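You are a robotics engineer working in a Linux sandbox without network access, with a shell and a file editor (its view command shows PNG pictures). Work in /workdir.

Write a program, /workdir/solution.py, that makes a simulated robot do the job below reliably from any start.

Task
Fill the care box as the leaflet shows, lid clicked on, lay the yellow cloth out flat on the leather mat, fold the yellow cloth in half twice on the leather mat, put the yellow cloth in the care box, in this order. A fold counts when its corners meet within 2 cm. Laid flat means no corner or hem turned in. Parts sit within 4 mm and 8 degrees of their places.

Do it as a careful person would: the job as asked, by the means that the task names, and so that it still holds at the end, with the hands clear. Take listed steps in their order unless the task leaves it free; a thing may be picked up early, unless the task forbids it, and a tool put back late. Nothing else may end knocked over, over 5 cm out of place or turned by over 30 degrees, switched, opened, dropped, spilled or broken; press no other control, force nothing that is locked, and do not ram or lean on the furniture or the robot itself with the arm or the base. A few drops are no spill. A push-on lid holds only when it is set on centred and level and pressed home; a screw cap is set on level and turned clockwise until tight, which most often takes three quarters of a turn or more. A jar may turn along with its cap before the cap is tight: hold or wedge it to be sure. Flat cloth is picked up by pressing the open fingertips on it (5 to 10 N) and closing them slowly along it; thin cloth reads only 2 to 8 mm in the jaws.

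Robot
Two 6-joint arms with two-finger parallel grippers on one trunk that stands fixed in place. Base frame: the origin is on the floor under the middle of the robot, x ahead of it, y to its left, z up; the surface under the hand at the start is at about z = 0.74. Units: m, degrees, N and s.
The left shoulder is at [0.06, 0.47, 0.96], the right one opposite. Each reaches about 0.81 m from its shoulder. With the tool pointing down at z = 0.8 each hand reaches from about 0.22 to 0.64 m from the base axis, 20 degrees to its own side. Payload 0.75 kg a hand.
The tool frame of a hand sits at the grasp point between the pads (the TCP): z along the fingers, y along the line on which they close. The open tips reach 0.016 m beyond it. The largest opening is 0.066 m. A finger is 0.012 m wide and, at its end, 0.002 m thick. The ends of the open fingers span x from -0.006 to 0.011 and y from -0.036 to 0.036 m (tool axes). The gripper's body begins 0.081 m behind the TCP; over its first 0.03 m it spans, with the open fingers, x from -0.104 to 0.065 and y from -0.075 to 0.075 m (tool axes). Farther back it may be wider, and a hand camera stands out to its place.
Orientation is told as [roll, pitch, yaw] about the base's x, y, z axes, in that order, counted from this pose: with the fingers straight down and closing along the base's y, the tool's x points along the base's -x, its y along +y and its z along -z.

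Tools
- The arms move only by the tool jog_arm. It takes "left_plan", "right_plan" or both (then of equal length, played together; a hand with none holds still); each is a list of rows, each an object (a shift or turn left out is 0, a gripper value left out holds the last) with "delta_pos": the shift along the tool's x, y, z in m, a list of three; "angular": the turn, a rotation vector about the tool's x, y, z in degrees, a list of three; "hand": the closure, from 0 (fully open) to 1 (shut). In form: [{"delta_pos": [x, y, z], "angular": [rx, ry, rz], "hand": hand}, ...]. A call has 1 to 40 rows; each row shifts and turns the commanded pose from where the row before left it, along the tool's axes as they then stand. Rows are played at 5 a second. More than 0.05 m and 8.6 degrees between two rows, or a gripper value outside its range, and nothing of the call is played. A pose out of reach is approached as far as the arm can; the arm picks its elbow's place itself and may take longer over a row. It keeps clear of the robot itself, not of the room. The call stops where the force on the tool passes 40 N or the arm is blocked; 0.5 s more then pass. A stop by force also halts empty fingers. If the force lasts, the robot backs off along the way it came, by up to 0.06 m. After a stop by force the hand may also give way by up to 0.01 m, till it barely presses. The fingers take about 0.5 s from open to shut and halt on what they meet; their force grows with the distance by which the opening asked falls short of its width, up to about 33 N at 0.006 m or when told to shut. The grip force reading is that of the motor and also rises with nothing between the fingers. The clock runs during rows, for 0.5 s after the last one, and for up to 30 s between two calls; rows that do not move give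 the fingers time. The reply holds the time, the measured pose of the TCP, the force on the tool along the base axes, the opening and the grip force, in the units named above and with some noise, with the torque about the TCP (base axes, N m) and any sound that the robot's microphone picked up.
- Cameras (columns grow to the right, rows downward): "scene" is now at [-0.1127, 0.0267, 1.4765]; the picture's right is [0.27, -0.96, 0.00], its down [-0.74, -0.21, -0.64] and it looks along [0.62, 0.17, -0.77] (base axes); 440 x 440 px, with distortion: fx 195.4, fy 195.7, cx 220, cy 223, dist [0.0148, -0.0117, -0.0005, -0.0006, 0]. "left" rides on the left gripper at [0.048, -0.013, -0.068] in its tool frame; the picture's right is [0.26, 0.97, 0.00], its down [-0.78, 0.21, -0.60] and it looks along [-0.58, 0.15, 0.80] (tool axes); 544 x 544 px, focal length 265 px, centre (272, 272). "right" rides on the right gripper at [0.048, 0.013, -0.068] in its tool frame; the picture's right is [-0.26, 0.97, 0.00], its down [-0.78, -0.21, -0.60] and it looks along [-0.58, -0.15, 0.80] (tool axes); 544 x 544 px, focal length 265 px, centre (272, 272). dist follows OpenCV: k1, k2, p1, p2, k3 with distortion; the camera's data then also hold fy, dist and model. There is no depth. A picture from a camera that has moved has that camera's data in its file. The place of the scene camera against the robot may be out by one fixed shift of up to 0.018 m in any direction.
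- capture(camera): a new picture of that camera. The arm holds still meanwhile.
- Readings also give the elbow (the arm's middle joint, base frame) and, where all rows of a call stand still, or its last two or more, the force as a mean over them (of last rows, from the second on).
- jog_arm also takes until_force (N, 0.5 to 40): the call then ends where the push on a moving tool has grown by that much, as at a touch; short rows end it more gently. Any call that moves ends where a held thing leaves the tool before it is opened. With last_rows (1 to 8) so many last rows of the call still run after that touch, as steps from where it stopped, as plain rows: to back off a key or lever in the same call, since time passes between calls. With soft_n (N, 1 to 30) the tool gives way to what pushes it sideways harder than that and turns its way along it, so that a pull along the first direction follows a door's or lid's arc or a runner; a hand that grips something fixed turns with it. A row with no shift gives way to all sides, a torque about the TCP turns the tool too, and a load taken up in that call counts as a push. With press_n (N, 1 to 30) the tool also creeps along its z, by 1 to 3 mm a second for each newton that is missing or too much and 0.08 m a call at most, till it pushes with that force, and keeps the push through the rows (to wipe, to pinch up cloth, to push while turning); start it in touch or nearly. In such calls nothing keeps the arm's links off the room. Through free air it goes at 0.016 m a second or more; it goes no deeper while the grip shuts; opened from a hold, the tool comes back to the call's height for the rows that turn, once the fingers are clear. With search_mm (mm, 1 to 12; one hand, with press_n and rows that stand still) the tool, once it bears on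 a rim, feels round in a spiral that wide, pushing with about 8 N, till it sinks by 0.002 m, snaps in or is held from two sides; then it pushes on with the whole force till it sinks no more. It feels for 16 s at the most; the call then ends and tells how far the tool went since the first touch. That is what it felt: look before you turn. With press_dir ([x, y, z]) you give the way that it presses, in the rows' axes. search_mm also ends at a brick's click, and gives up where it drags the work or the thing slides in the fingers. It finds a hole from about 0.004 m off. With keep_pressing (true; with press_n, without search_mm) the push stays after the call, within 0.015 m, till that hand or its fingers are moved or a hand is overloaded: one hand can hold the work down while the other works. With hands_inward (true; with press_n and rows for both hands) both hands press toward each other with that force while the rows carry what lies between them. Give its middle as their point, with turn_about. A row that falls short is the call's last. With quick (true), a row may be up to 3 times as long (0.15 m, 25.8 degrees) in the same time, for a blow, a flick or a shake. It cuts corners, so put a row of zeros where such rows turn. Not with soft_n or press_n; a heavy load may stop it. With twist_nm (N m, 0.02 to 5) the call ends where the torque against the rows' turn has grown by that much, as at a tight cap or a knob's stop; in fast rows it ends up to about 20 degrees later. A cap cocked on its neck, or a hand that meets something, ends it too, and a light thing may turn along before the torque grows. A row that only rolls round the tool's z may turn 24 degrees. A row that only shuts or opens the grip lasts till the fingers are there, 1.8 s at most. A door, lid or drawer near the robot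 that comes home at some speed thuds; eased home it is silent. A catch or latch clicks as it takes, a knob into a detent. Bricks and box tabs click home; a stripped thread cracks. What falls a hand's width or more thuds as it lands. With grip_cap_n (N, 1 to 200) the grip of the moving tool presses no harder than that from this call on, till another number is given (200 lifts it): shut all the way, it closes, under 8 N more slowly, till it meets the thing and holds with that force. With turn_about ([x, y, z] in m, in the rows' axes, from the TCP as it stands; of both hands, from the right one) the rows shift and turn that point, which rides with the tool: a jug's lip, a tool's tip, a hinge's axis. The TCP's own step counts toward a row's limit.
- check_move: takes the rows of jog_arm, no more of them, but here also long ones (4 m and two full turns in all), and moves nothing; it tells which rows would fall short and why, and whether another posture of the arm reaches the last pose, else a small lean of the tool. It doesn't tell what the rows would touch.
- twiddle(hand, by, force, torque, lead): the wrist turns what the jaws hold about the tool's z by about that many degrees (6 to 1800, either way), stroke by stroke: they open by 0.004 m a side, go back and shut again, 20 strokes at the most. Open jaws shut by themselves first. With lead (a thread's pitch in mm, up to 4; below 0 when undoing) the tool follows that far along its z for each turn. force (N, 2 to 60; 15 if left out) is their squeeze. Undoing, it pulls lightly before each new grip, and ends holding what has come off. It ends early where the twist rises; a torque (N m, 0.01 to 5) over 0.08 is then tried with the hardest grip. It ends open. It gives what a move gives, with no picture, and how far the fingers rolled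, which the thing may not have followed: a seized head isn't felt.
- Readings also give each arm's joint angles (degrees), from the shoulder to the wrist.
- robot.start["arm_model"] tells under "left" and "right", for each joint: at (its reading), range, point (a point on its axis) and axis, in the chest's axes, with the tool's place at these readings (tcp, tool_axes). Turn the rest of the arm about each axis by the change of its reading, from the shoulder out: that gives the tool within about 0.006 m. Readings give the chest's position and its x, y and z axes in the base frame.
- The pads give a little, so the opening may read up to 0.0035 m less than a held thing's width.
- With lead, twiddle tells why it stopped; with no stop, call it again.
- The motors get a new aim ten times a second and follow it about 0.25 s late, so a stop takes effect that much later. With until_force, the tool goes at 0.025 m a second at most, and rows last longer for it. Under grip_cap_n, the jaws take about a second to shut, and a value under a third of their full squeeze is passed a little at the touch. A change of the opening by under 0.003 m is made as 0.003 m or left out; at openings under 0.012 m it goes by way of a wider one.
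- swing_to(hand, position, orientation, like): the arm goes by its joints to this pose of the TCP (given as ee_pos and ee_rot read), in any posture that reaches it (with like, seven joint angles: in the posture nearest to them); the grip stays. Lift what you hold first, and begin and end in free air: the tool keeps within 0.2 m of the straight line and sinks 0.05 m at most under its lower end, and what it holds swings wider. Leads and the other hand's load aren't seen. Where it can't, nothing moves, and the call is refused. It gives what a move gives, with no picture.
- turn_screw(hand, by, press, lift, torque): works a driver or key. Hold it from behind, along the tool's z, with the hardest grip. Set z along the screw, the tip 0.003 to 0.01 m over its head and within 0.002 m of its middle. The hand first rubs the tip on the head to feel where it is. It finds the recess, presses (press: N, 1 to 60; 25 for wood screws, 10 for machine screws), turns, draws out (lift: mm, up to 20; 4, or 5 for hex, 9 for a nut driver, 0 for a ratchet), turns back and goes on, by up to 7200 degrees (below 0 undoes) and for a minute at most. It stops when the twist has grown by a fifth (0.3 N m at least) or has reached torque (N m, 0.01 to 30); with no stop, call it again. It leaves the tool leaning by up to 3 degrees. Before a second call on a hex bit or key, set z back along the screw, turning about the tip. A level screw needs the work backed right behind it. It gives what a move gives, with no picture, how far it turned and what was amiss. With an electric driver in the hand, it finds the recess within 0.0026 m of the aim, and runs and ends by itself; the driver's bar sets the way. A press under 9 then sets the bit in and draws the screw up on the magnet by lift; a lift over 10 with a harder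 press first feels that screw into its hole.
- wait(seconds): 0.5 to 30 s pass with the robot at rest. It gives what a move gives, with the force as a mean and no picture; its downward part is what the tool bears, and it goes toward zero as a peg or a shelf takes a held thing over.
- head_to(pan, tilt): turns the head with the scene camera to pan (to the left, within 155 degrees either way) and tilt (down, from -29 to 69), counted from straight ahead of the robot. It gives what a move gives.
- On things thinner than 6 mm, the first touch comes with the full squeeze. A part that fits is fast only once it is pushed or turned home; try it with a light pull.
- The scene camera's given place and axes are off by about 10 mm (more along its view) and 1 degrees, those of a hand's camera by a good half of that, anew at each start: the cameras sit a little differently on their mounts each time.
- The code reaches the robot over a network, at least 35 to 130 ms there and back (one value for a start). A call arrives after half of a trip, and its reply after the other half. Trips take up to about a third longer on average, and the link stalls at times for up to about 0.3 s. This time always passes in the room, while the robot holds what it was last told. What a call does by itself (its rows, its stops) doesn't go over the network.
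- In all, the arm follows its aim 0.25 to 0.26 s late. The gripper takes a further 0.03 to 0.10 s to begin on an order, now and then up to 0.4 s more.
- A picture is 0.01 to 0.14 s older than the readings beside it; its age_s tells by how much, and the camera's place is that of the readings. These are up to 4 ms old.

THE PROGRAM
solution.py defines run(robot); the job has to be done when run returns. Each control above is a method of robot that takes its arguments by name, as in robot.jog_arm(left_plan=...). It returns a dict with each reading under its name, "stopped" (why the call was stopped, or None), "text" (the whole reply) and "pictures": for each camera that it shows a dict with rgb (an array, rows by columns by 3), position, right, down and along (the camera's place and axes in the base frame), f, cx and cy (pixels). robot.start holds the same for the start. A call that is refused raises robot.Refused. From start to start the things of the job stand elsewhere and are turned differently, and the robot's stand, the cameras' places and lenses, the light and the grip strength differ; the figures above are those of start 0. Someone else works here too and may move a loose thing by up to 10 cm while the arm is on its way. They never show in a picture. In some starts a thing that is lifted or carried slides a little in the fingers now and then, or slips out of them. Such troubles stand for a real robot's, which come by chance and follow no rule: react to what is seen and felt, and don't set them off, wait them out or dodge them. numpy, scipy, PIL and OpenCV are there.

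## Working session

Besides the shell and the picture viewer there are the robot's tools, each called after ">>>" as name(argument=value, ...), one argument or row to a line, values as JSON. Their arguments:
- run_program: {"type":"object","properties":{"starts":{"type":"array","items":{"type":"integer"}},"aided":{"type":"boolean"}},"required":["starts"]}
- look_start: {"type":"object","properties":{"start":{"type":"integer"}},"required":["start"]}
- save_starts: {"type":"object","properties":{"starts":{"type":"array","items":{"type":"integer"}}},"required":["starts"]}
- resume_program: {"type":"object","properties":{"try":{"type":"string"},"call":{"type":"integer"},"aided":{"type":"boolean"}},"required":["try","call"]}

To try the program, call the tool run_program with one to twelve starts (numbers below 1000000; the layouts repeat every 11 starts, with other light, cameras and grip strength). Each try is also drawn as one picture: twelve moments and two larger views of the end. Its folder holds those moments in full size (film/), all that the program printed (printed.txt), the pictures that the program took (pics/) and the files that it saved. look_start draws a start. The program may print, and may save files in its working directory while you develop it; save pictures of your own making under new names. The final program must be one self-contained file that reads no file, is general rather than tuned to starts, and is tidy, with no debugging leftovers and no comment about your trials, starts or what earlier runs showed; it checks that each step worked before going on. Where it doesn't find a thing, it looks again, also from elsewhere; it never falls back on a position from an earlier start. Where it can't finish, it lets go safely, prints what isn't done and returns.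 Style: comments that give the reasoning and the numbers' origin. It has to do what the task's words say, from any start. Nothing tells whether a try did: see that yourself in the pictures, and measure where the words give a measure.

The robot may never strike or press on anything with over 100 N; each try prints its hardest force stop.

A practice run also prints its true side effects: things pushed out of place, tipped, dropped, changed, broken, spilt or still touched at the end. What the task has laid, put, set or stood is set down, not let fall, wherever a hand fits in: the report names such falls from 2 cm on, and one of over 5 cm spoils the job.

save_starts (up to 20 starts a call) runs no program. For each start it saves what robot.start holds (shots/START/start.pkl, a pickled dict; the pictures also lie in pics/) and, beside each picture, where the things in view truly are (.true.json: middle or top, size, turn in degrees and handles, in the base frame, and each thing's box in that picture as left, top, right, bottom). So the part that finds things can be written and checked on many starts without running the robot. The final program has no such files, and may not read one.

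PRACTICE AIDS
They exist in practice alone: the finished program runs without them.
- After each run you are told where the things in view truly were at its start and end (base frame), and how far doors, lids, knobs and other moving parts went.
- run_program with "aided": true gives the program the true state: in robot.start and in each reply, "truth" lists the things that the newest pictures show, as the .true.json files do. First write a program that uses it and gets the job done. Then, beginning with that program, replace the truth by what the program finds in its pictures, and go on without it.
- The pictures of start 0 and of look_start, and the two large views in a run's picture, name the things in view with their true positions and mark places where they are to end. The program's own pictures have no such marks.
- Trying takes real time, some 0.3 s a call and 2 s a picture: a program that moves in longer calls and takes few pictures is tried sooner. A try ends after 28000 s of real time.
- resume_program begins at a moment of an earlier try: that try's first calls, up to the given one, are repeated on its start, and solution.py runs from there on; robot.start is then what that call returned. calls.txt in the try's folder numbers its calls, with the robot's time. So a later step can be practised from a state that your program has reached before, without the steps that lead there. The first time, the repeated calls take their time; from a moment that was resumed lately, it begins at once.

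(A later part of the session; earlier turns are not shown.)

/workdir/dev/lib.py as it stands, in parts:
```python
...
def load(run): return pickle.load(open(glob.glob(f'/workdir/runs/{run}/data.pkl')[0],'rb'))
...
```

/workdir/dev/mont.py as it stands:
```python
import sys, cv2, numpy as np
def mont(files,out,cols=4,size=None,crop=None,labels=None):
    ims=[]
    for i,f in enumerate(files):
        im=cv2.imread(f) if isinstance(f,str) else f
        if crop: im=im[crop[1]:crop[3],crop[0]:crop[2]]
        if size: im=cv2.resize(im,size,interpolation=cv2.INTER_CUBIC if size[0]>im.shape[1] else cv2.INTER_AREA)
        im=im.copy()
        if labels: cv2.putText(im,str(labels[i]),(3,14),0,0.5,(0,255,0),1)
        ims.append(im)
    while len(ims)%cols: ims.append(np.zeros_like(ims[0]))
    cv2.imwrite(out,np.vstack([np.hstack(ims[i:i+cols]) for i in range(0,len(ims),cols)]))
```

```bash
cd /workdir; for s in 0 1 2 3 4 5 6 7 8 9 10 15; do echo "== $s"; grep -v "seen\|rough\|yaws\|P pinched\|   pinch\|File\|^    \|Traceback\|left the tool" runs/103_start$s/notes.txt | cut -c1-150 | sed 's/, /,/g' | awk '/width/{w=w" "$3; next} {if(w){print "  w"w; w=""} print}'; done
```

```text
== 0
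  w 0.002
52    set down [[6.0,-3.0,0.0,743]]
  w 0.002 0.002
103 STOP 103 in row 1 (left hand): the force on the tool passed its limit at 40 N (the readings
115 flat 0.959 [281,289,294,289] [417,397] [100,110,94,98] [430,187] -3 TRUE 0.96 z750 [280,290,291,293,398,418]
  w 0.0018 0.002
131    moved [[4.0,-7.0,2.0],[9.0,11.0,4.0]]
133 Q 1 hang D-A [-5,-8,0] C-B [-13,-12,-3] A [453,335,768] B [440,46,759] top 914
135 Q 1 V0 D-A [-8,-8,-3] C-B [-4,-10,0] A [499,330,746] B [472,38,743] top 779
137 Q 1 V0+drag D-A [-3,-8,-4] C-B [-3,-11,0] A [458,338,747] B [447,45,743] top 777
140 Q 1 V1 D-A [-8,-7,-3] C-B [-2,-10,0] A [459,338,746] B [448,46,743] top 780
143 Q 1 V2 D-A [-4,-8,-1] C-B [-12,-10,-3] A [495,325,776] B [480,34,783] top 925
147 Q 1 end D-A [-13,-9,0] C-B [4,-15,-8] A [504,321,743] B [468,40,751] top 770
154 once 0.358 [71,294,123,296] [311,307] [106,143,100,97] [450,184] 6 TRUE 0.37 z770 [16,16]
154 a 0.04
  w 0.0088
164 Q 2 shut D-A [-15,-10,-1] C-B [5,-20,-2] B-A [-39,-258,0] C-D [-19,-268,-1] top 768
167 Q 2 (0.04,0,0.049) D-A [-20,-14,-2] C-B [2,10,27] B-A [-8,-49,-2] C-D [14,-25,27] top 785
170 Q 2 (0.03,0.03,0.049) D-A [-23,-14,-3] C-B [34,4,1] B-A [-11,-19,-2] C-D [46,-1,2] top 780
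173 Q 2 (0,0.04,0.049) D-A [-23,-16,-1] C-B [9,5,4] B-A [-17,-10,1] C-D [15,11,6] top 777
176 Q 2 None D-A [-25,-14,-2] C-B [23,20,8] B-A [-21,-40,-1] C-D [27,-6,9] top 781
183 Q 2 end D-A [-26,-14,0] C-B [24,19,8] B-A [-22,-41,1] C-D [28,-8,9] top 783
189 twice 0.223 [130,153,145,121] [181,204] [117,79,119,99] [447,243] 8 TRUE 0.23 z783 [22,27,29,30,31,47]
== 1
  w 0.0018
53    set down [[5.0,-0.0,0.0,741]]
  w 0.009 0.002
119 flat 0.956 [283,289,291,287] [414,400] [100,108,99,95] [423,188] 1 TRUE 0.97 z751 [283,288,293,293,401,417]
  w 0.0018 0.0018
135    moved [[5.0,-6.0,1.0],[2.0,16.0,4.0]]
137 Q 1 hang D-A [-1,-6,-3] C-B [-12,-7,-4] A [432,337,772] B [425,48,763] top 914
139 Q 1 V1 D-A [-7,-3,0] C-B [2,-7,-1] A [447,331,743] B [424,40,744] top 800
142 Q 1 V2 D-A [-7,-2,-2] C-B [-5,-7,-3] A [462,326,785] B [443,40,797] top 937
145 Q 1 V0 D-A [-31,-4,0] C-B [-4,-7,0] A [486,329,743] B [460,40,743] top 783
147 Q 1 V0+drag D-A [-30,-4,0] C-B [2,-6,-1] A [455,328,743] B [438,37,744] top 781
148 TEXT ['the right wrist leant on something,up to 5 N'] []
149 TEXT ['the right wrist leant on something,up to 5 N'] []
151 Q 1 end D-A [-30,-3,0] C-B [2,-6,-1] A [455,327,743] B [438,37,744] top 760
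158 once 0.191 [112,167,96,205] [213,211] [39,104,91,163] [373,250] 44 TRUE 0.35 z800 [3,5]
158 a 0.04
159 STOP 159 in row 9 (left hand): the force on the tool passed its limit at 43 N (the readings
  w 0.0
lib.Miss: the cloth's end was not gripped

== 2
  w 0.0022
54    set down [[5.0,1.0,0.0,743]]
  w 0.0018 0.0021
118 flat 0.959 [280,288,293,285] [417,393] [97,114,100,102] [434,183] -2 TRUE 0.97 z751 [280,288,292,294,395,420]
  w 0.0021 0.0021
170 flat 0.968 [281,289,292,287] [413,399] [101,108,102,96] [435,185] -2 TRUE 0.98 z750 [281,286,293,293,400,415]
  w 0.0021 0.0021
183    moved [[2.0,-4.0,1.0],[3.0,14.0,4.0]]
185 Q 1 hang D-A [-2,-9,1] C-B [-8,-13,6] A [442,338,766] B [442,50,770] top 913
187 Q 1 V2 D-A [-5,-10,0] C-B [-8,-12,0] A [428,347,743] B [417,55,743] top 789
190 Q 1 V0 D-A [0,-16,0] C-B [-15,-16,0] A [470,348,743] B [471,54,743] top 782
192 Q 1 V0+drag D-A [1,-17,0] C-B [-16,-16,0] A [429,353,743] B [427,60,743] top 784
195 Q 1 V1 D-A [-4,-11,0] C-B [-9,-13,0] A [429,350,743] B [421,57,743] top 788
199 Q 1 end D-A [-4,-11,0] C-B [-10,-13,0] A [430,349,743] B [422,57,743] top 758
206 once 0.506 [121,316,226,281] [363,318] [105,93,64,104] [372,206] 0 TRUE 0.51 z758 [12,16]
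206 a 0.04
208 STOP 208 in row 1 (left hand): the force on the tool passed its limit at 43 N (the readings
209 STOP 209 in row 7 (left hand): the force on the tool passed its limit at 40 N (the readings
lib.Miss: the fingers met something hard

== 3
  w 0.0023
49 STOP 49 in row 8 (right hand): the force on the tool passed its limit at 47 N (the reading
50    set down [[-0.0,-10.0,1.0,743]]
52 STOP 52 in row 1 (right hand): the force on the tool passed its limit at 40 N (the reading
77 a corner of the cloth was lost from sight; trying again
  w 0.0023
106    set down [[4.0,-1.0,0.0,744]]
136 a corner of the cloth was lost from sight; trying again
lib.Trouble: the cloth does not lie flat

== 4
  w 0.002
50    set down [[2.0,-0.0,0.0,744]]
  w 0.002 0.002
114 flat 0.958 [283,288,291,287] [417,396] [101,106,93,107] [435,186] 0 TRUE 0.96 z749 [283,287,290,293,396,419]
  w 0.002 0.002
131    moved [[2.0,-4.0,0.0],[4.0,20.0,5.0]]
133 Q 1 hang D-A [-10,-6,3] C-B [-14,-12,-7] A [436,338,774] B [440,55,767] top 920
135 Q 1 V1 D-A [-6,-8,-5] C-B [4,-10,-1] A [437,342,748] B [422,50,744] top 789
138 Q 1 V2 D-A [-10,-9,0] C-B [-20,-10,-7] A [467,325,780] B [459,39,816] top 948
141 Q 1 V0 D-A [-2,-10,-5] C-B [3,-11,-1] A [476,339,748] B [464,46,744] top 779
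143 Q 1 V0+drag D-A [-2,-9,-5] C-B [3,-12,-1] A [438,345,748] B [431,53,744] top 776
147 Q 1 end D-A [-2,-10,-5] C-B [4,-12,-1] A [439,345,748] B [433,53,744] top 755
152 STOP 152 in row 3 (left hand): the force on the tool passed its limit at 51 N (the readings
154 once 0.290 [96,211,179,217] [275,223] [72,90,64,101] [395,250] 3 TRUE 0.51 z755 [10,13]
154 a 0.06
  w 0.0
lib.Miss: the cloth's end was not gripped

== 5
  w 0.0022
55    set down [[8.0,2.0,0.0,743]]
  w 0.0022 0.0022
121 flat 0.954 [278,286,289,288] [412,395] [109,108,100,100] [431,190] -2 TRUE 0.97 z748 [281,288,290,292,396,417]
  w 0.0018 0.0018
136    moved [[1.0,-5.0,1.0],[2.0,14.0,5.0]]
138 Q 1 hang D-A [0,-4,2] C-B [-11,-9,-8] A [435,337,766] B [430,52,765] top 912
140 Q 1 V2 D-A [-8,-8,0] C-B [0,-10,-1] A [439,337,743] B [414,47,744] top 787
143 Q 1 V0 D-A [-6,-8,0] C-B [2,-10,-1] A [489,332,743] B [454,42,744] top 782
145 Q 1 V0+drag D-A [-6,-8,0] C-B [2,-9,0] A [441,340,743] B [424,49,744] top 782
148 Q 1 V1 D-A [-6,-8,0] C-B [5,-10,-1] A [440,337,743] B [416,46,744] top 789
152 Q 1 end D-A [-6,-7,0] C-B [5,-9,-1] A [440,336,743] B [416,46,744] top 756
159 once 0.172 [99,111,137,151] [180,167] [77,36,96,94] [366,279] 0 TRUE 0.51 z756 [9,10]
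159 a 0.06
  w 0.0007
lib.Miss: the cloth's end was not gripped

== 6
  w 0.0022
54    set down [[3.0,-0.0,0.0,743]]
  w 0.0019 0.0022
119 flat 0.769 [227,287,232,284] [376,356] [99,110,96,101] [357,196] 3 TRUE 0.8 z748 [224,229,284,289,354,377]
139 a corner of the cloth was lost from sight; trying again
150 flat 0.770 [229,286,233,283] [376,357] [98,110,99,100] [357,196] 3 TRUE 0.8 z748 [224,229,284,289,354,377]
170 a corner of the cloth was lost from sight; trying again
lib.Trouble: the cloth does not lie flat

== 7
  w 0.0021
48    set down [[6.0,-4.0,0.0,741]]
  w 0.0021 0.0021
113 flat 0.965 [284,288,291,286] [415,397] [101,111,99,101] [437,191] -3 TRUE 0.97 z752 [284,287,292,292,399,418]
  w 0.0017 0.0018
129    moved [[5.0,-6.0,1.0],[4.0,13.0,5.0]]
131 Q 1 hang D-A [-3,-10,-1] C-B [0,-8,-5] A [458,344,768] B [430,55,756] top 913
133 Q 1 V1 D-A [-4,-8,0] C-B [0,-10,-1] A [442,341,743] B [420,48,744] top 792
136 Q 1 V2 D-A [-1,-7,2] C-B [-1,-11,-6] A [481,327,776] B [440,42,799] top 937
139 Q 1 V0 D-A [-7,-7,0] C-B [-4,-10,0] A [488,336,743] B [456,45,743] top 773
141 Q 1 V0+drag D-A [-5,-6,0] C-B [1,-10,-1] A [440,348,743] B [436,56,744] top 771
145 Q 1 end D-A [-5,-6,0] C-B [2,-10,-1] A [440,348,743] B [436,56,744] top 755
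152 once 0.483 [137,296,138,286] [318,326] [98,78,124,98] [380,200] 1 TRUE 0.51 z755 [8,10]
152 a 0.06
  w 0.0022
161 Q 2 shut D-A [-5,-6,0] C-B [-4,-4,0] B-A [-7,-286,8] C-D [-6,-284,8] top 773
164 Q 2 None D-A [-4,-6,0] C-B [-2,3,1] B-A [-36,-11,2] C-D [-34,-2,3] top 771
167 Q 2 (0.04,0,0.061) D-A [-4,-6,0] C-B [-20,-53,47] B-A [-19,1,10] C-D [-35,-46,57] top 800
170 Q 2 (0.03,0.03,0.061) D-A [-4,-6,-1] C-B [7,-87,-9] B-A [-31,7,25] C-D [-20,-74,17] top 771
173 Q 2 (0,0.04,0.061) D-A [-4,-5,-1] C-B [1,-52,-37] B-A [-17,-11,39] C-D [-12,-58,3] top 783
180 Q 2 end D-A [-4,-5,-1] C-B [4,-90,-29] B-A [-23,35,32] C-D [-15,-50,4] top 782
186 twice 0.227 [153,150,109,135] [197,187] [101,94,47,150] [372,313] 4 TRUE 0.24 z782 [6,42,44,52,58,90]
== 8
  w 0.002
52 STOP 52 in row 10 (right hand): the force on the tool passed its limit at 42 N (the readin
53    set down [[0.0,3.0,-0.0,750]]
80 a corner of the cloth was lost from sight; trying again
  w 0.002
110    set down [[11.0,-1.0,0.0,751]]
  w 0.0023
141    set down [[4.0,-8.0,0.0,744]]
lib.Trouble: the cloth does not lie flat

== 9
  w 0.002
53 STOP 53 in row 9 (right hand): the force on the tool passed its limit at 45 N (the reading
54    set down [[1.0,-9.0,1.0,743]]
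81 a corner of the cloth was lost from sight; trying again
  w 0.002
111    set down [[6.0,-2.0,0.0,746]]
  w 0.0041
142    set down [[4.0,-8.0,0.0,746]]
lib.Trouble: the cloth does not lie flat

== 10
  w 0.0021
56    set down [[5.0,-1.0,0.0,743]]
  w 0.0085 0.0022
120 flat 0.958 [281,289,292,288] [414,398] [100,110,100,92] [430,181] 0 TRUE 0.98 z749 [282,289,292,294,400,417]
  w 0.0021 0.0021
136    moved [[6.0,-6.0,0.0],[3.0,14.0,5.0]]
138 Q 1 hang D-A [-3,-8,-2] C-B [-9,-10,-5] A [449,336,768] B [436,48,766] top 913
140 Q 1 V1 D-A [-5,-6,0] C-B [-2,-9,0] A [445,335,743] B [427,43,743] top 793
143 Q 1 V2 D-A [-2,-5,-2] C-B [0,-9,-4] A [476,328,782] B [445,40,792] top 932
146 Q 1 V0 D-A [-3,-4,0] C-B [1,-8,-1] A [485,329,743] B [463,36,744] top 776
148 Q 1 V0+drag D-A [0,-5,0] C-B [2,-9,-1] A [446,333,743] B [434,39,744] top 773
152 Q 1 end D-A [-2,-5,0] C-B [2,-8,-1] A [449,333,743] B [435,39,744] top 756
157 STOP 157 in row 3 (left hand): the force on the tool passed its limit at 57 N (the readings
159 once 0.096 [139,48,140,91] [159,150] [8,112,49,87] [379,295] 6 TRUE 0.5 z756 [5,8]
159 a 0.085
  w 0.0015
165 Q 2 shut D-A [-2,-5,0] C-B [1,-8,-1] B-A [-18,-293,1] C-D [-15,-296,0] top 755
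lib.Miss: the cloth slipped

== 15
  w 0.0021
53    set down [[5.0,-1.0,0.0,745]]
  w 0.0021 0.0018
118 flat 0.958 [282,289,293,286] [414,398] [104,109,100,96] [439,186] -3 TRUE 0.97 z749 [282,287,293,293,399,418]
  w 0.0018 0.006
134    moved [[2.0,-5.0,1.0],[3.0,12.0,5.0]]
136 Q 1 hang D-A [-1,-9,1] C-B [-39,-9,-6] A [439,342,769] B [440,52,765] top 915
138 Q 1 V2 D-A [-5,-9,0] C-B [-1,-9,0] A [446,338,743] B [418,45,744] top 793
141 Q 1 V0 D-A [0,-6,3] C-B [-13,-7,-4] A [453,331,770] B [433,42,784] top 924
143 Q 1 V0+drag D-A [-3,-11,0] C-B [-28,-13,2] A [428,338,743] B [422,50,743] top 788
146 Q 1 V1 D-A [-6,-9,0] C-B [1,-9,0] A [451,340,743] B [424,46,744] top 787
150 Q 1 end D-A [-5,-8,0] C-B [0,-9,0] A [451,339,743] B [426,46,744] top 756
157 once 0.287 [73,240,112,230] [225,275] [136,96,83,84] [394,225] -4 TRUE 0.5 z756 [9,9]
157 a 0.085
158 STOP 158 in row 4 (left hand): the force on the tool passed its limit at 53 N (the readings
  w 0.0039
166 Q 2 shut D-A [-3,-6,0] C-B [-1,-11,0] B-A [-49,-285,1] C-D [-47,-290,1] top 756
169 Q 2 None D-A [-5,-3,0] C-B [-9,-13,0] B-A [-98,-118,1] C-D [-102,-128,1] top 770
172 Q 2 (0.04,0,0.07600000000000001) D-A [-4,-4,0] C-B [-18,-13,2] B-A [-60,-113,0] C-D [-74,-122,2] top 775
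175 Q 2 (0.03,0.03,0.07600000000000001) D-A [-4,-4,0] C-B [-22,-8,1] B-A [-70,-93,0] C-D [-88,-97,1] top 773
178 Q 2 (0,0.04,0.07600000000000001) D-A [-5,-4,-1] C-B [-32,-7,2] B-A [-64,-92,-1] C-D [-91,-95,2] top 777
184 Q 2 end D-A [-5,-4,0] C-B [-32,-10,3] B-A [-58,-85,0] C-D [-85,-91,3] top 780
191 twice 0.183 [126,143,149,54] [175,151] [110,96,107,137] [359,332] -34 TRUE 0.19 z780 [6,34,97,103,125,131]
```

```bash
cd /workdir; cat dev/lg.py; python3 dev/lg.py 103_start3 44 53; python3 dev/lg.py 103_start9 49 55;  python3 dev/lg.py 103_start4 147 154; sed -n '49p;52p' runs/103_start3/calls.txt | cut -c1-600; grep STOP runs/103_start3/notes.txt
```

```text
import sys; sys.path.insert(0,'/workdir/dev')
from lib import *
d,V=views(sys.argv[1]); a,b=int(sys.argv[2]),int(sys.argv[3]); arms,_=setup(d)
for h in HANDS: arms[h].offsets=d['cal']['off'][h]
for l in d['log']:
    if a<=l['n']<=b:
        p,A=arms[l['h']].true_pose(*l['read']); c=(l['cmd'][0]-l['read'][0])*1000
        print(l['n'],l['h'][0],(p*1000).round(1),np.round(attitude_parts(A),1),'cmd-read',c.round(1),l['rows'],{k:v for k,v in l['o'].items() if k!='press_dir'} or '',(l['stop'] or '')[:30])
44 r [ 340.7 -172.8  758. ] [11.6  0.3 14.4] cmd-read [-2.4 -4.9 -5.9] 5 {'press_n': 7} 
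45 r [ 341.3 -172.5  757.9] [11.8  0.3 -5.4] cmd-read [-3.1 -5.2 -6.5] 8 {'press_n': 7, 'grip_cap_n': 15} 
46 r [331.   15.5 783. ] [  0.3   0.7 -32.3] cmd-read [-1.9 -0.8 -0.8] 12  
47 r [331.1  15.8 780. ] [  0.2   0.7 -55.4] cmd-read [-1.9 -1.  -6.5] 1  
48 r [331.1   4.8 758.7] [  0.3   0.7 -50.7] cmd-read [ 0.6 -0.5  5.2] 3  
49 r [335.7   5.1 758. ] [  0.5   2.8 -95.1] cmd-read [-5.9 31.6 -3.8] 12 {'press_n': 4} stopped in row 8 (right hand):
50 r [335.5  -5.  759. ] [   1.     5.1 -105.4] cmd-read [ 0.5 10.1 -1.2] 2  
51 r [327.9  -6.2 763.8] [   0.6    6.4 -109.6] cmd-read [10.  14.8 58.7] 4  
52 r [328.7  -4.9 764.9] [   0.7    6.1 -108.7] cmd-read [ 9.2 13.5 57.7] 1 {'grip_cap_n': 200} stopped in row 1 (right hand):
53 r [ 327.1 -421.5 1077.6] [ -0.1   0.8 134. ] cmd-read [2.  1.3 5.7] 15  
49 r [325.1   9.6 778.7] [   1.     1.  -123.9] cmd-read [-2.8 10.1 11.6] 12  
50 r [325.9  11.5 778.5] [   0.7    0.6 -125.6] cmd-read [-3.6  8.3  3. ] 1  
51 r [327.   13.5 781.2] [   0.5    0.3 -144.1] cmd-read [-1.5  9.3  3.1] 1  
52 r [329.3   0.6 760.6] [  -0.     0.4 -143.8] cmd-read [-1.4 11.6 13.6] 3  
53 r [337.7   1.  758.3] [   0.1    3.  -111.5] cmd-read [-13.5  43.3   6.3] 12 {'press_n': 4} stopped in row 9 (right hand):
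54 r [339.   -8.  759.4] [   0.7    4.6 -113.4] cmd-read [-1.5  9.  -1.1] 2  
55 r [337.7   3.1 810.7] [   0.4    2.  -100.8] cmd-read [ 2.   1.5 12.6] 4  
148 r [303.6  76.2 781. ] [97.6 53.2 31.5] cmd-read [  16.  -497.3  296.6] 17  
149 l [321.7 319.3 786.1] [-91.7  48.8  -2.1] cmd-read [ -3.9 -15.5 242.3] 6  
150 l [321.7 319.3 786.1] [-91.7  48.8  -2.1] cmd-read [ -3.9 -15.5 242.3] 2  
152 l [324.4 322.  786.6] [-86.6  47.3   0.4] cmd-read [  48.8 -153.3  211.4] 16  stopped in row 3 (left hand): 
153 l [324.2 321.  786.4] [-86.8  47.3  -0. ] cmd-read [0.3 0.9 0.3] 2  
49 65.1 s jog_arm
52 70.0 s jog_arm
49 STOP 49 in row 8 (right hand): the force on the tool passed its limit at 47 N (the reading
52 STOP 52 in row 1 (right hand): the force on the tool passed its limit at 40 N (the reading
```

```bash
cd /workdir; cat dev/pp.py; grep -v seen runs/103_start6/notes.txt | cut -c1-200 | head -20; python3 dev/lg.py 103_start6 84 116; python3 - <<'E'
import pickle
s=pickle.load(open('/workdir/shots/0/start.pkl','rb'))
for h in('left','right'): print(s['arm_model'][h]['range'])
import sys; sys.path.insert(0,'/workdir/dev')
from lib import *
for st in (6,7,5):
  d=load(f'103_start{st}')
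  for p in d['pics']:
    c=[o for o in p['truth'] or [] if o['name']=='yellow cloth']
    if c and 85<p['n']<122: print(st,p['n'],p['cam'],(np.array(c[0]['own_corners'])*1000).round().astype(int).tolist())
E
```

```text
"""raw pictures: pp.py RUN[,RUN] 'indices or tag' cols [x0 y0 x1 y1 scale]"""
import sys; sys.path.insert(0,'/workdir/dev')
from lib import *
a=sys.argv; ims=[];lab=[]
for r in a[1].split(','):
    r=glob.glob(f'/workdir/runs/{r}*')[0].split('/')[-1]; d=load(r)
    idx=eval(a[2]) if a[2][0]=='[' else [i for i,p in enumerate(d['pics']) if any(t in p['tag'] for t in a[2].split('|'))]
    for i in idx:
        im=d['pics'][i]['rgb'][...,::-1]
        if len(a)>4:
            x0,y0,x1,y1=map(int,a[4:8]); im=cv2.resize(im[y0:y1,x0:x1],None,fx=float(a[8]),fy=float(a[8]),interpolation=cv2.INTER_CUBIC)
        ims.append(np.ascontiguousarray(im)); lab.append(f"{r[:3]}_{r.split('start')[1]} {i} n{d['pics'][i]['n']}")
mont(ims,'/workdir/dev/m.png',cols=int(a[3]),size=ims[0].shape[1::-1],labels=lab); print(len(ims))
29 rough [ 0.395 -0.156  0.748] 0.21
48    pinch right [ 0.9  2.2 -2.8] 0
49    width 0.0022
54    set down [[3.0, -0.0, 0.0, 743]]
58 rough [ 0.345 -0.054  0.748] 0.27
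82    pinch left [0.6 0.7 0. ] 0
83    width 0.0019
89    pinch right [ 0.9  0.8 -2.9] 0
90    width 0.0022
90    yaws {'left': np.float64(-90.0), 'right': np.float64(90.0)}
91    P pinched [340, 58, 742] rel ABC [[32, -48, 0], [21, -115, -2], [-30, -245, -2]] 0.26
113 rough [0.348 0.193 0.748] 0.83
119 flat 0.769 [227, 287, 232, 284] [376, 356] [99, 110, 96, 101] [357, 196] 3 TRUE 0.8 z748 [224, 229, 284, 289, 354, 377]
139 a corner of the cloth was lost from sight; trying again
144 rough [0.348 0.193 0.748] 0.83
150 flat 0.770 [229, 286, 233, 283] [376, 357] [98, 110, 99, 100] [357, 196] 3 TRUE 0.8 z748 [224, 229, 284, 289, 354, 377]
170 a corner of the cloth was lost from sight; trying again
173 Traceback (most recent call last):
  File "/workdir/dev/ex.py", line 66, in run
    try: go(x)
84 r [ 316.3 -166.7  799.5] [127.    0.4  18. ] cmd-read [-2.8  4.8 -6.5] 21  
85 r [ 316.8 -165.9  780.1] [127.1   0.4  25.1] cmd-read [-3.1  4.1 -5.2] 1  
86 r [ 315.4 -167.7  772.5] [127.    0.2 -24.3] cmd-read [-4.2  4.4 -4.7] 1  
87 r [ 313.8 -168.2  771.7] [126.9   0.1 171.3] cmd-read [-4.   4.9 -5. ] 1  
88 r [ 313.8 -168.3  760.2] [ 127.     0.2 -160.5] cmd-read [-3.9  4.9 -4.5] 2  
89 r [ 314.9 -167.   756.3] [127.    0.3  69.1] cmd-read [-4.9  3.6 -0.5] 5 {'press_n': 7} 
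90 r [ 314.6 -167.2  756.4] [127.    0.2  85.4] cmd-read [-4.7  3.7 -4.5] 8 {'press_n': 7, 'grip_cap_n': 15} 
92 l [ 523.3  317.7 1062.8] [ -90.2    0.8 -168.6] cmd-read [2.7 0.1 4.7] 26  
92 r [ 513.4   50.4 1058.5] [91.4 48.1 49.3] cmd-read [2.6 0.5 9.7] 26  
93 l [237.4 317.8 781.9] [-89.9   0.1  95.7] cmd-read [-4.9  3.3 -5.8] 27  
93 r [233.3  53.  779.9] [ 90.6   0.8 178.8] cmd-read [-3.7  5.6 -5. ] 27  
94 l [236.4 318.2 780.6] [ -90.1    0.2 -161.2] cmd-read [-3.9  2.9 -4.5] 2  
94 r [233.3  51.8 777.2] [  90.5    0.9 -167.8] cmd-read [-3.7  6.8 -2.3] 2  
95 l [220.2 319.8 837.9] [-90.3   0.8 130.2] cmd-read [ 0.4 -1.5  1.9] 6  
95 r [218.   52.6 831.8] [  90.5    1.6 -136.4] cmd-read [-2.5 10.  18.6] 6  
96 l [221.2 319.  839.6] [-90.2   0.4 122.2] cmd-read [-0.6 -0.7  0.2] 1 {'grip_cap_n': 200} 
96 r [217.6  52.4 832.3] [  90.5    1.7 -138.8] cmd-read [-2.1 10.2 18.1] 1 {'grip_cap_n': 200} 
97 r [ 330.4 -411.1 1087.9] [ 1.1  1.  98.3] cmd-read [ 1.4 -1.3 -5.7] 15  
98 l [ 287.8  329.3 1111.5] [-104.9   11.2  -47.1] cmd-read [ 2.  -2.8  1.2] 8  
99 l [ 288.   329.3 1112.2] [-104.9   11.3  -47.5] cmd-read [ 1.8 -2.8  0.5] 2  
101 l [ 340.6  152.8 1082.1] [ -0.3   4.5 136.8] cmd-read [-0.1 -1.9 -2.6] 16  
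102 l [ 340.7  152.4 1082.3] [ -0.3   4.4 137.7] cmd-read [-0.2 -1.5 -2.8] 2  
104 l [462.4 216.3 791.9] [  0.1   0.3 127. ] cmd-read [-1.6  0.1 -6.3] 9  
105 l [462.6 216.6 773.1] [  0.2   0.3 144.6] cmd-read [-1.9 -0.2 -5.4] 1  
106 l [462.  216.  770.6] [ -0.2   0.6 172.5] cmd-read [ 1.2 -2.  -3.4] 1  
107 l [465.  214.5 771.5] [  0.3   0.1 123. ] cmd-read [ 0.8 -1.8 -3.1] 1  
108 l [465.6 213.9 761.5] [  0.3   0.2 -21.1] cmd-read [-0.1 -1.  -4.3] 2  
109 l [572.4 184.6 761. ] [  0.    2.3 -28.5] cmd-read [ 0.9  0.6 -2.7] 22 {'press_n': 4} 
110 l [572.1 185.1 786.3] [ -0.1   1.7 -27.1] cmd-read [ 5.1 -2.1 18. ] 3  
111 l [572.7 184.9 789.6] [ -0.1   1.9 -26.7] cmd-read [ 4.4 -1.9 10. ] 1  
112 l [ 332.6  471.7 1081.8] [  0.2   0.7 -59.3] cmd-read [-1.8 -1.9 -1.7] 13  
114 l [ 253.   338.4 1123.4] [-104.5   12.4  -48.9] cmd-read [ 0.4 -2.6 -2.9] 16  
115 l [ 253.1  338.3 1123.6] [-104.5   12.4  -48.6] cmd-read [ 0.3 -2.5 -3.1] 2  
[[-175.0, 175.0], [-104.0, 70.0], [0.0, 0.0], [2.0, 178.0], [-175.0, 175.0], [-105.0, 126.0], [-175.0, 175.0]]
[[-175.0, 175.0], [-104.0, 70.0], [0.0, 0.0], [2.0, 178.0], [-175.0, 175.0], [-105.0, 126.0], [-175.0, 175.0]]
6 91 scene [[372, 10, 742], [361, -57, 740], [310, -187, 740], [340, 58, 742]]
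6 100 left [[454, 359, 743], [472, 68, 743], [238, 39, 692], [236, 321, 671]]
6 103 left [[454, 359, 743], [472, 68, 743], [238, 39, 692], [236, 321, 671]]
6 113 scene [[468, 345, 743], [467, 56, 743], [243, 43, 685], [240, 327, 682]]
6 116 left [[468, 345, 743], [467, 56, 743], [243, 43, 685], [240, 327, 682]]
6 119 left [[468, 345, 743], [467, 56, 743], [243, 43, 685], [240, 327, 682]]
7 86 scene [[363, -6, 741], [358, -77, 740], [310, -199, 740], [347, 27, 742]]
7 95 left [[460, 364, 743], [479, 75, 743], [236, 43, 697], [234, 325, 674]]
7 98 left [[460, 364, 743], [479, 75, 743], [236, 43, 697], [234, 325, 674]]
7 107 scene [[584, 326, 743], [552, 36, 743], [268, 52, 743], [292, 338, 743]]
7 110 left [[584, 326, 743], [552, 36, 743], [268, 52, 743], [292, 338, 743]]
7 113 left [[584, 326, 743], [552, 36, 743], [268, 52, 743], [292, 338, 743]]
5 92 scene [[375, 6, 741], [360, -66, 740], [312, -194, 740], [353, 35, 742]]
5 101 left [[467, 353, 743], [478, 63, 743], [238, 40, 697], [227, 321, 682]]
5 104 left [[467, 353, 743], [478, 63, 743], [238, 40, 697], [227, 321, 682]]
5 115 scene [[582, 324, 743], [550, 34, 743], [269, 48, 743], [292, 335, 745]]
5 118 left [[582, 324, 743], [550, 34, 743], [269, 48, 743], [292, 335, 745]]
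5 121 left [[582, 324, 743], [550, 34, 743], [269, 48, 743], [292, 335, 745]]
```

```bash
cd /workdir; grep -h TEXT runs/*/notes.txt | sed 's/^[0-9]* //' | cut -c1-150 | sed 's/[0-9]\+/N/g' | sort | uniq -c | sort -rn | head; grep -l "leant" runs/*/notes.txt; for s in 0 2 4 5 7 10; do python3 dev/lg.py 103_start$s 75 100 | grep "r \[2[12]" | tail -2; done; python3 dev/lg.py 103_start0 100 105
```

```text
    346 TEXT ['stops so far: N, the hardest at N N'] ['stops so far']
      2 TEXT ['the right wrist leant on something, up to N N'] []
runs/103_start1/notes.txt
93 r [218.4  55.7 776.8] [  90.7    0.6 -150.1] cmd-read [-6.4 10.6 73.6] 6  
91 r [228.6  53.6 832.4] [  90.3    1.4 -130.6] cmd-read [-3.   8.8 19.2] 6  
92 r [228.8  53.8 833.9] [  90.3    1.1 -133.1] cmd-read [-3.2  8.6 17.8] 1 {'grip_cap_n': 200} 
96 r [228.4  53.8 834. ] [ 89.6   0.8 -72.1] cmd-read [-2.7  3.4  7.3] 6  
97 r [228.6  54.2 834.3] [ 89.6   0.8 -63. ] cmd-read [-2.9  3.   7. ] 1 {'grip_cap_n': 200} 
97 r [226.5  51.7 834.4] [ 89.4   1.  -75.7] cmd-read [1.1 4.1 3.3] 6  
98 r [226.3  51.3 834.7] [ 89.4   1.2 -78.2] cmd-read [1.3 4.5 3. ] 1 {'grip_cap_n': 200} 
100 l [ 335.2  156.7 1024.8] [ -0.5   4.7 139.1] cmd-read [ 0.1 -3.1 49.9] 2  
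102 l [476.8 194.2 759.6] [ -0.    1.5 -38.7] cmd-read [-6.   2.2 24.2] 9  
103 l [485.5 188.5 760.5] [ -0.1   3.6 -35.2] cmd-read [-14.8   8.2   5.3] 1  stopped in row 1 (left hand): 
104 l [474.6 196.8 760.4] [-0.1  0.1 58.4] cmd-read [ 1.4 -0.5  5.9] 2  
105 l [567.5 185.4 760.4] [ -0.3   1.5 -32.3] cmd-read [2.8 3.4 1.4] 19 {'press_n': 4} 
```

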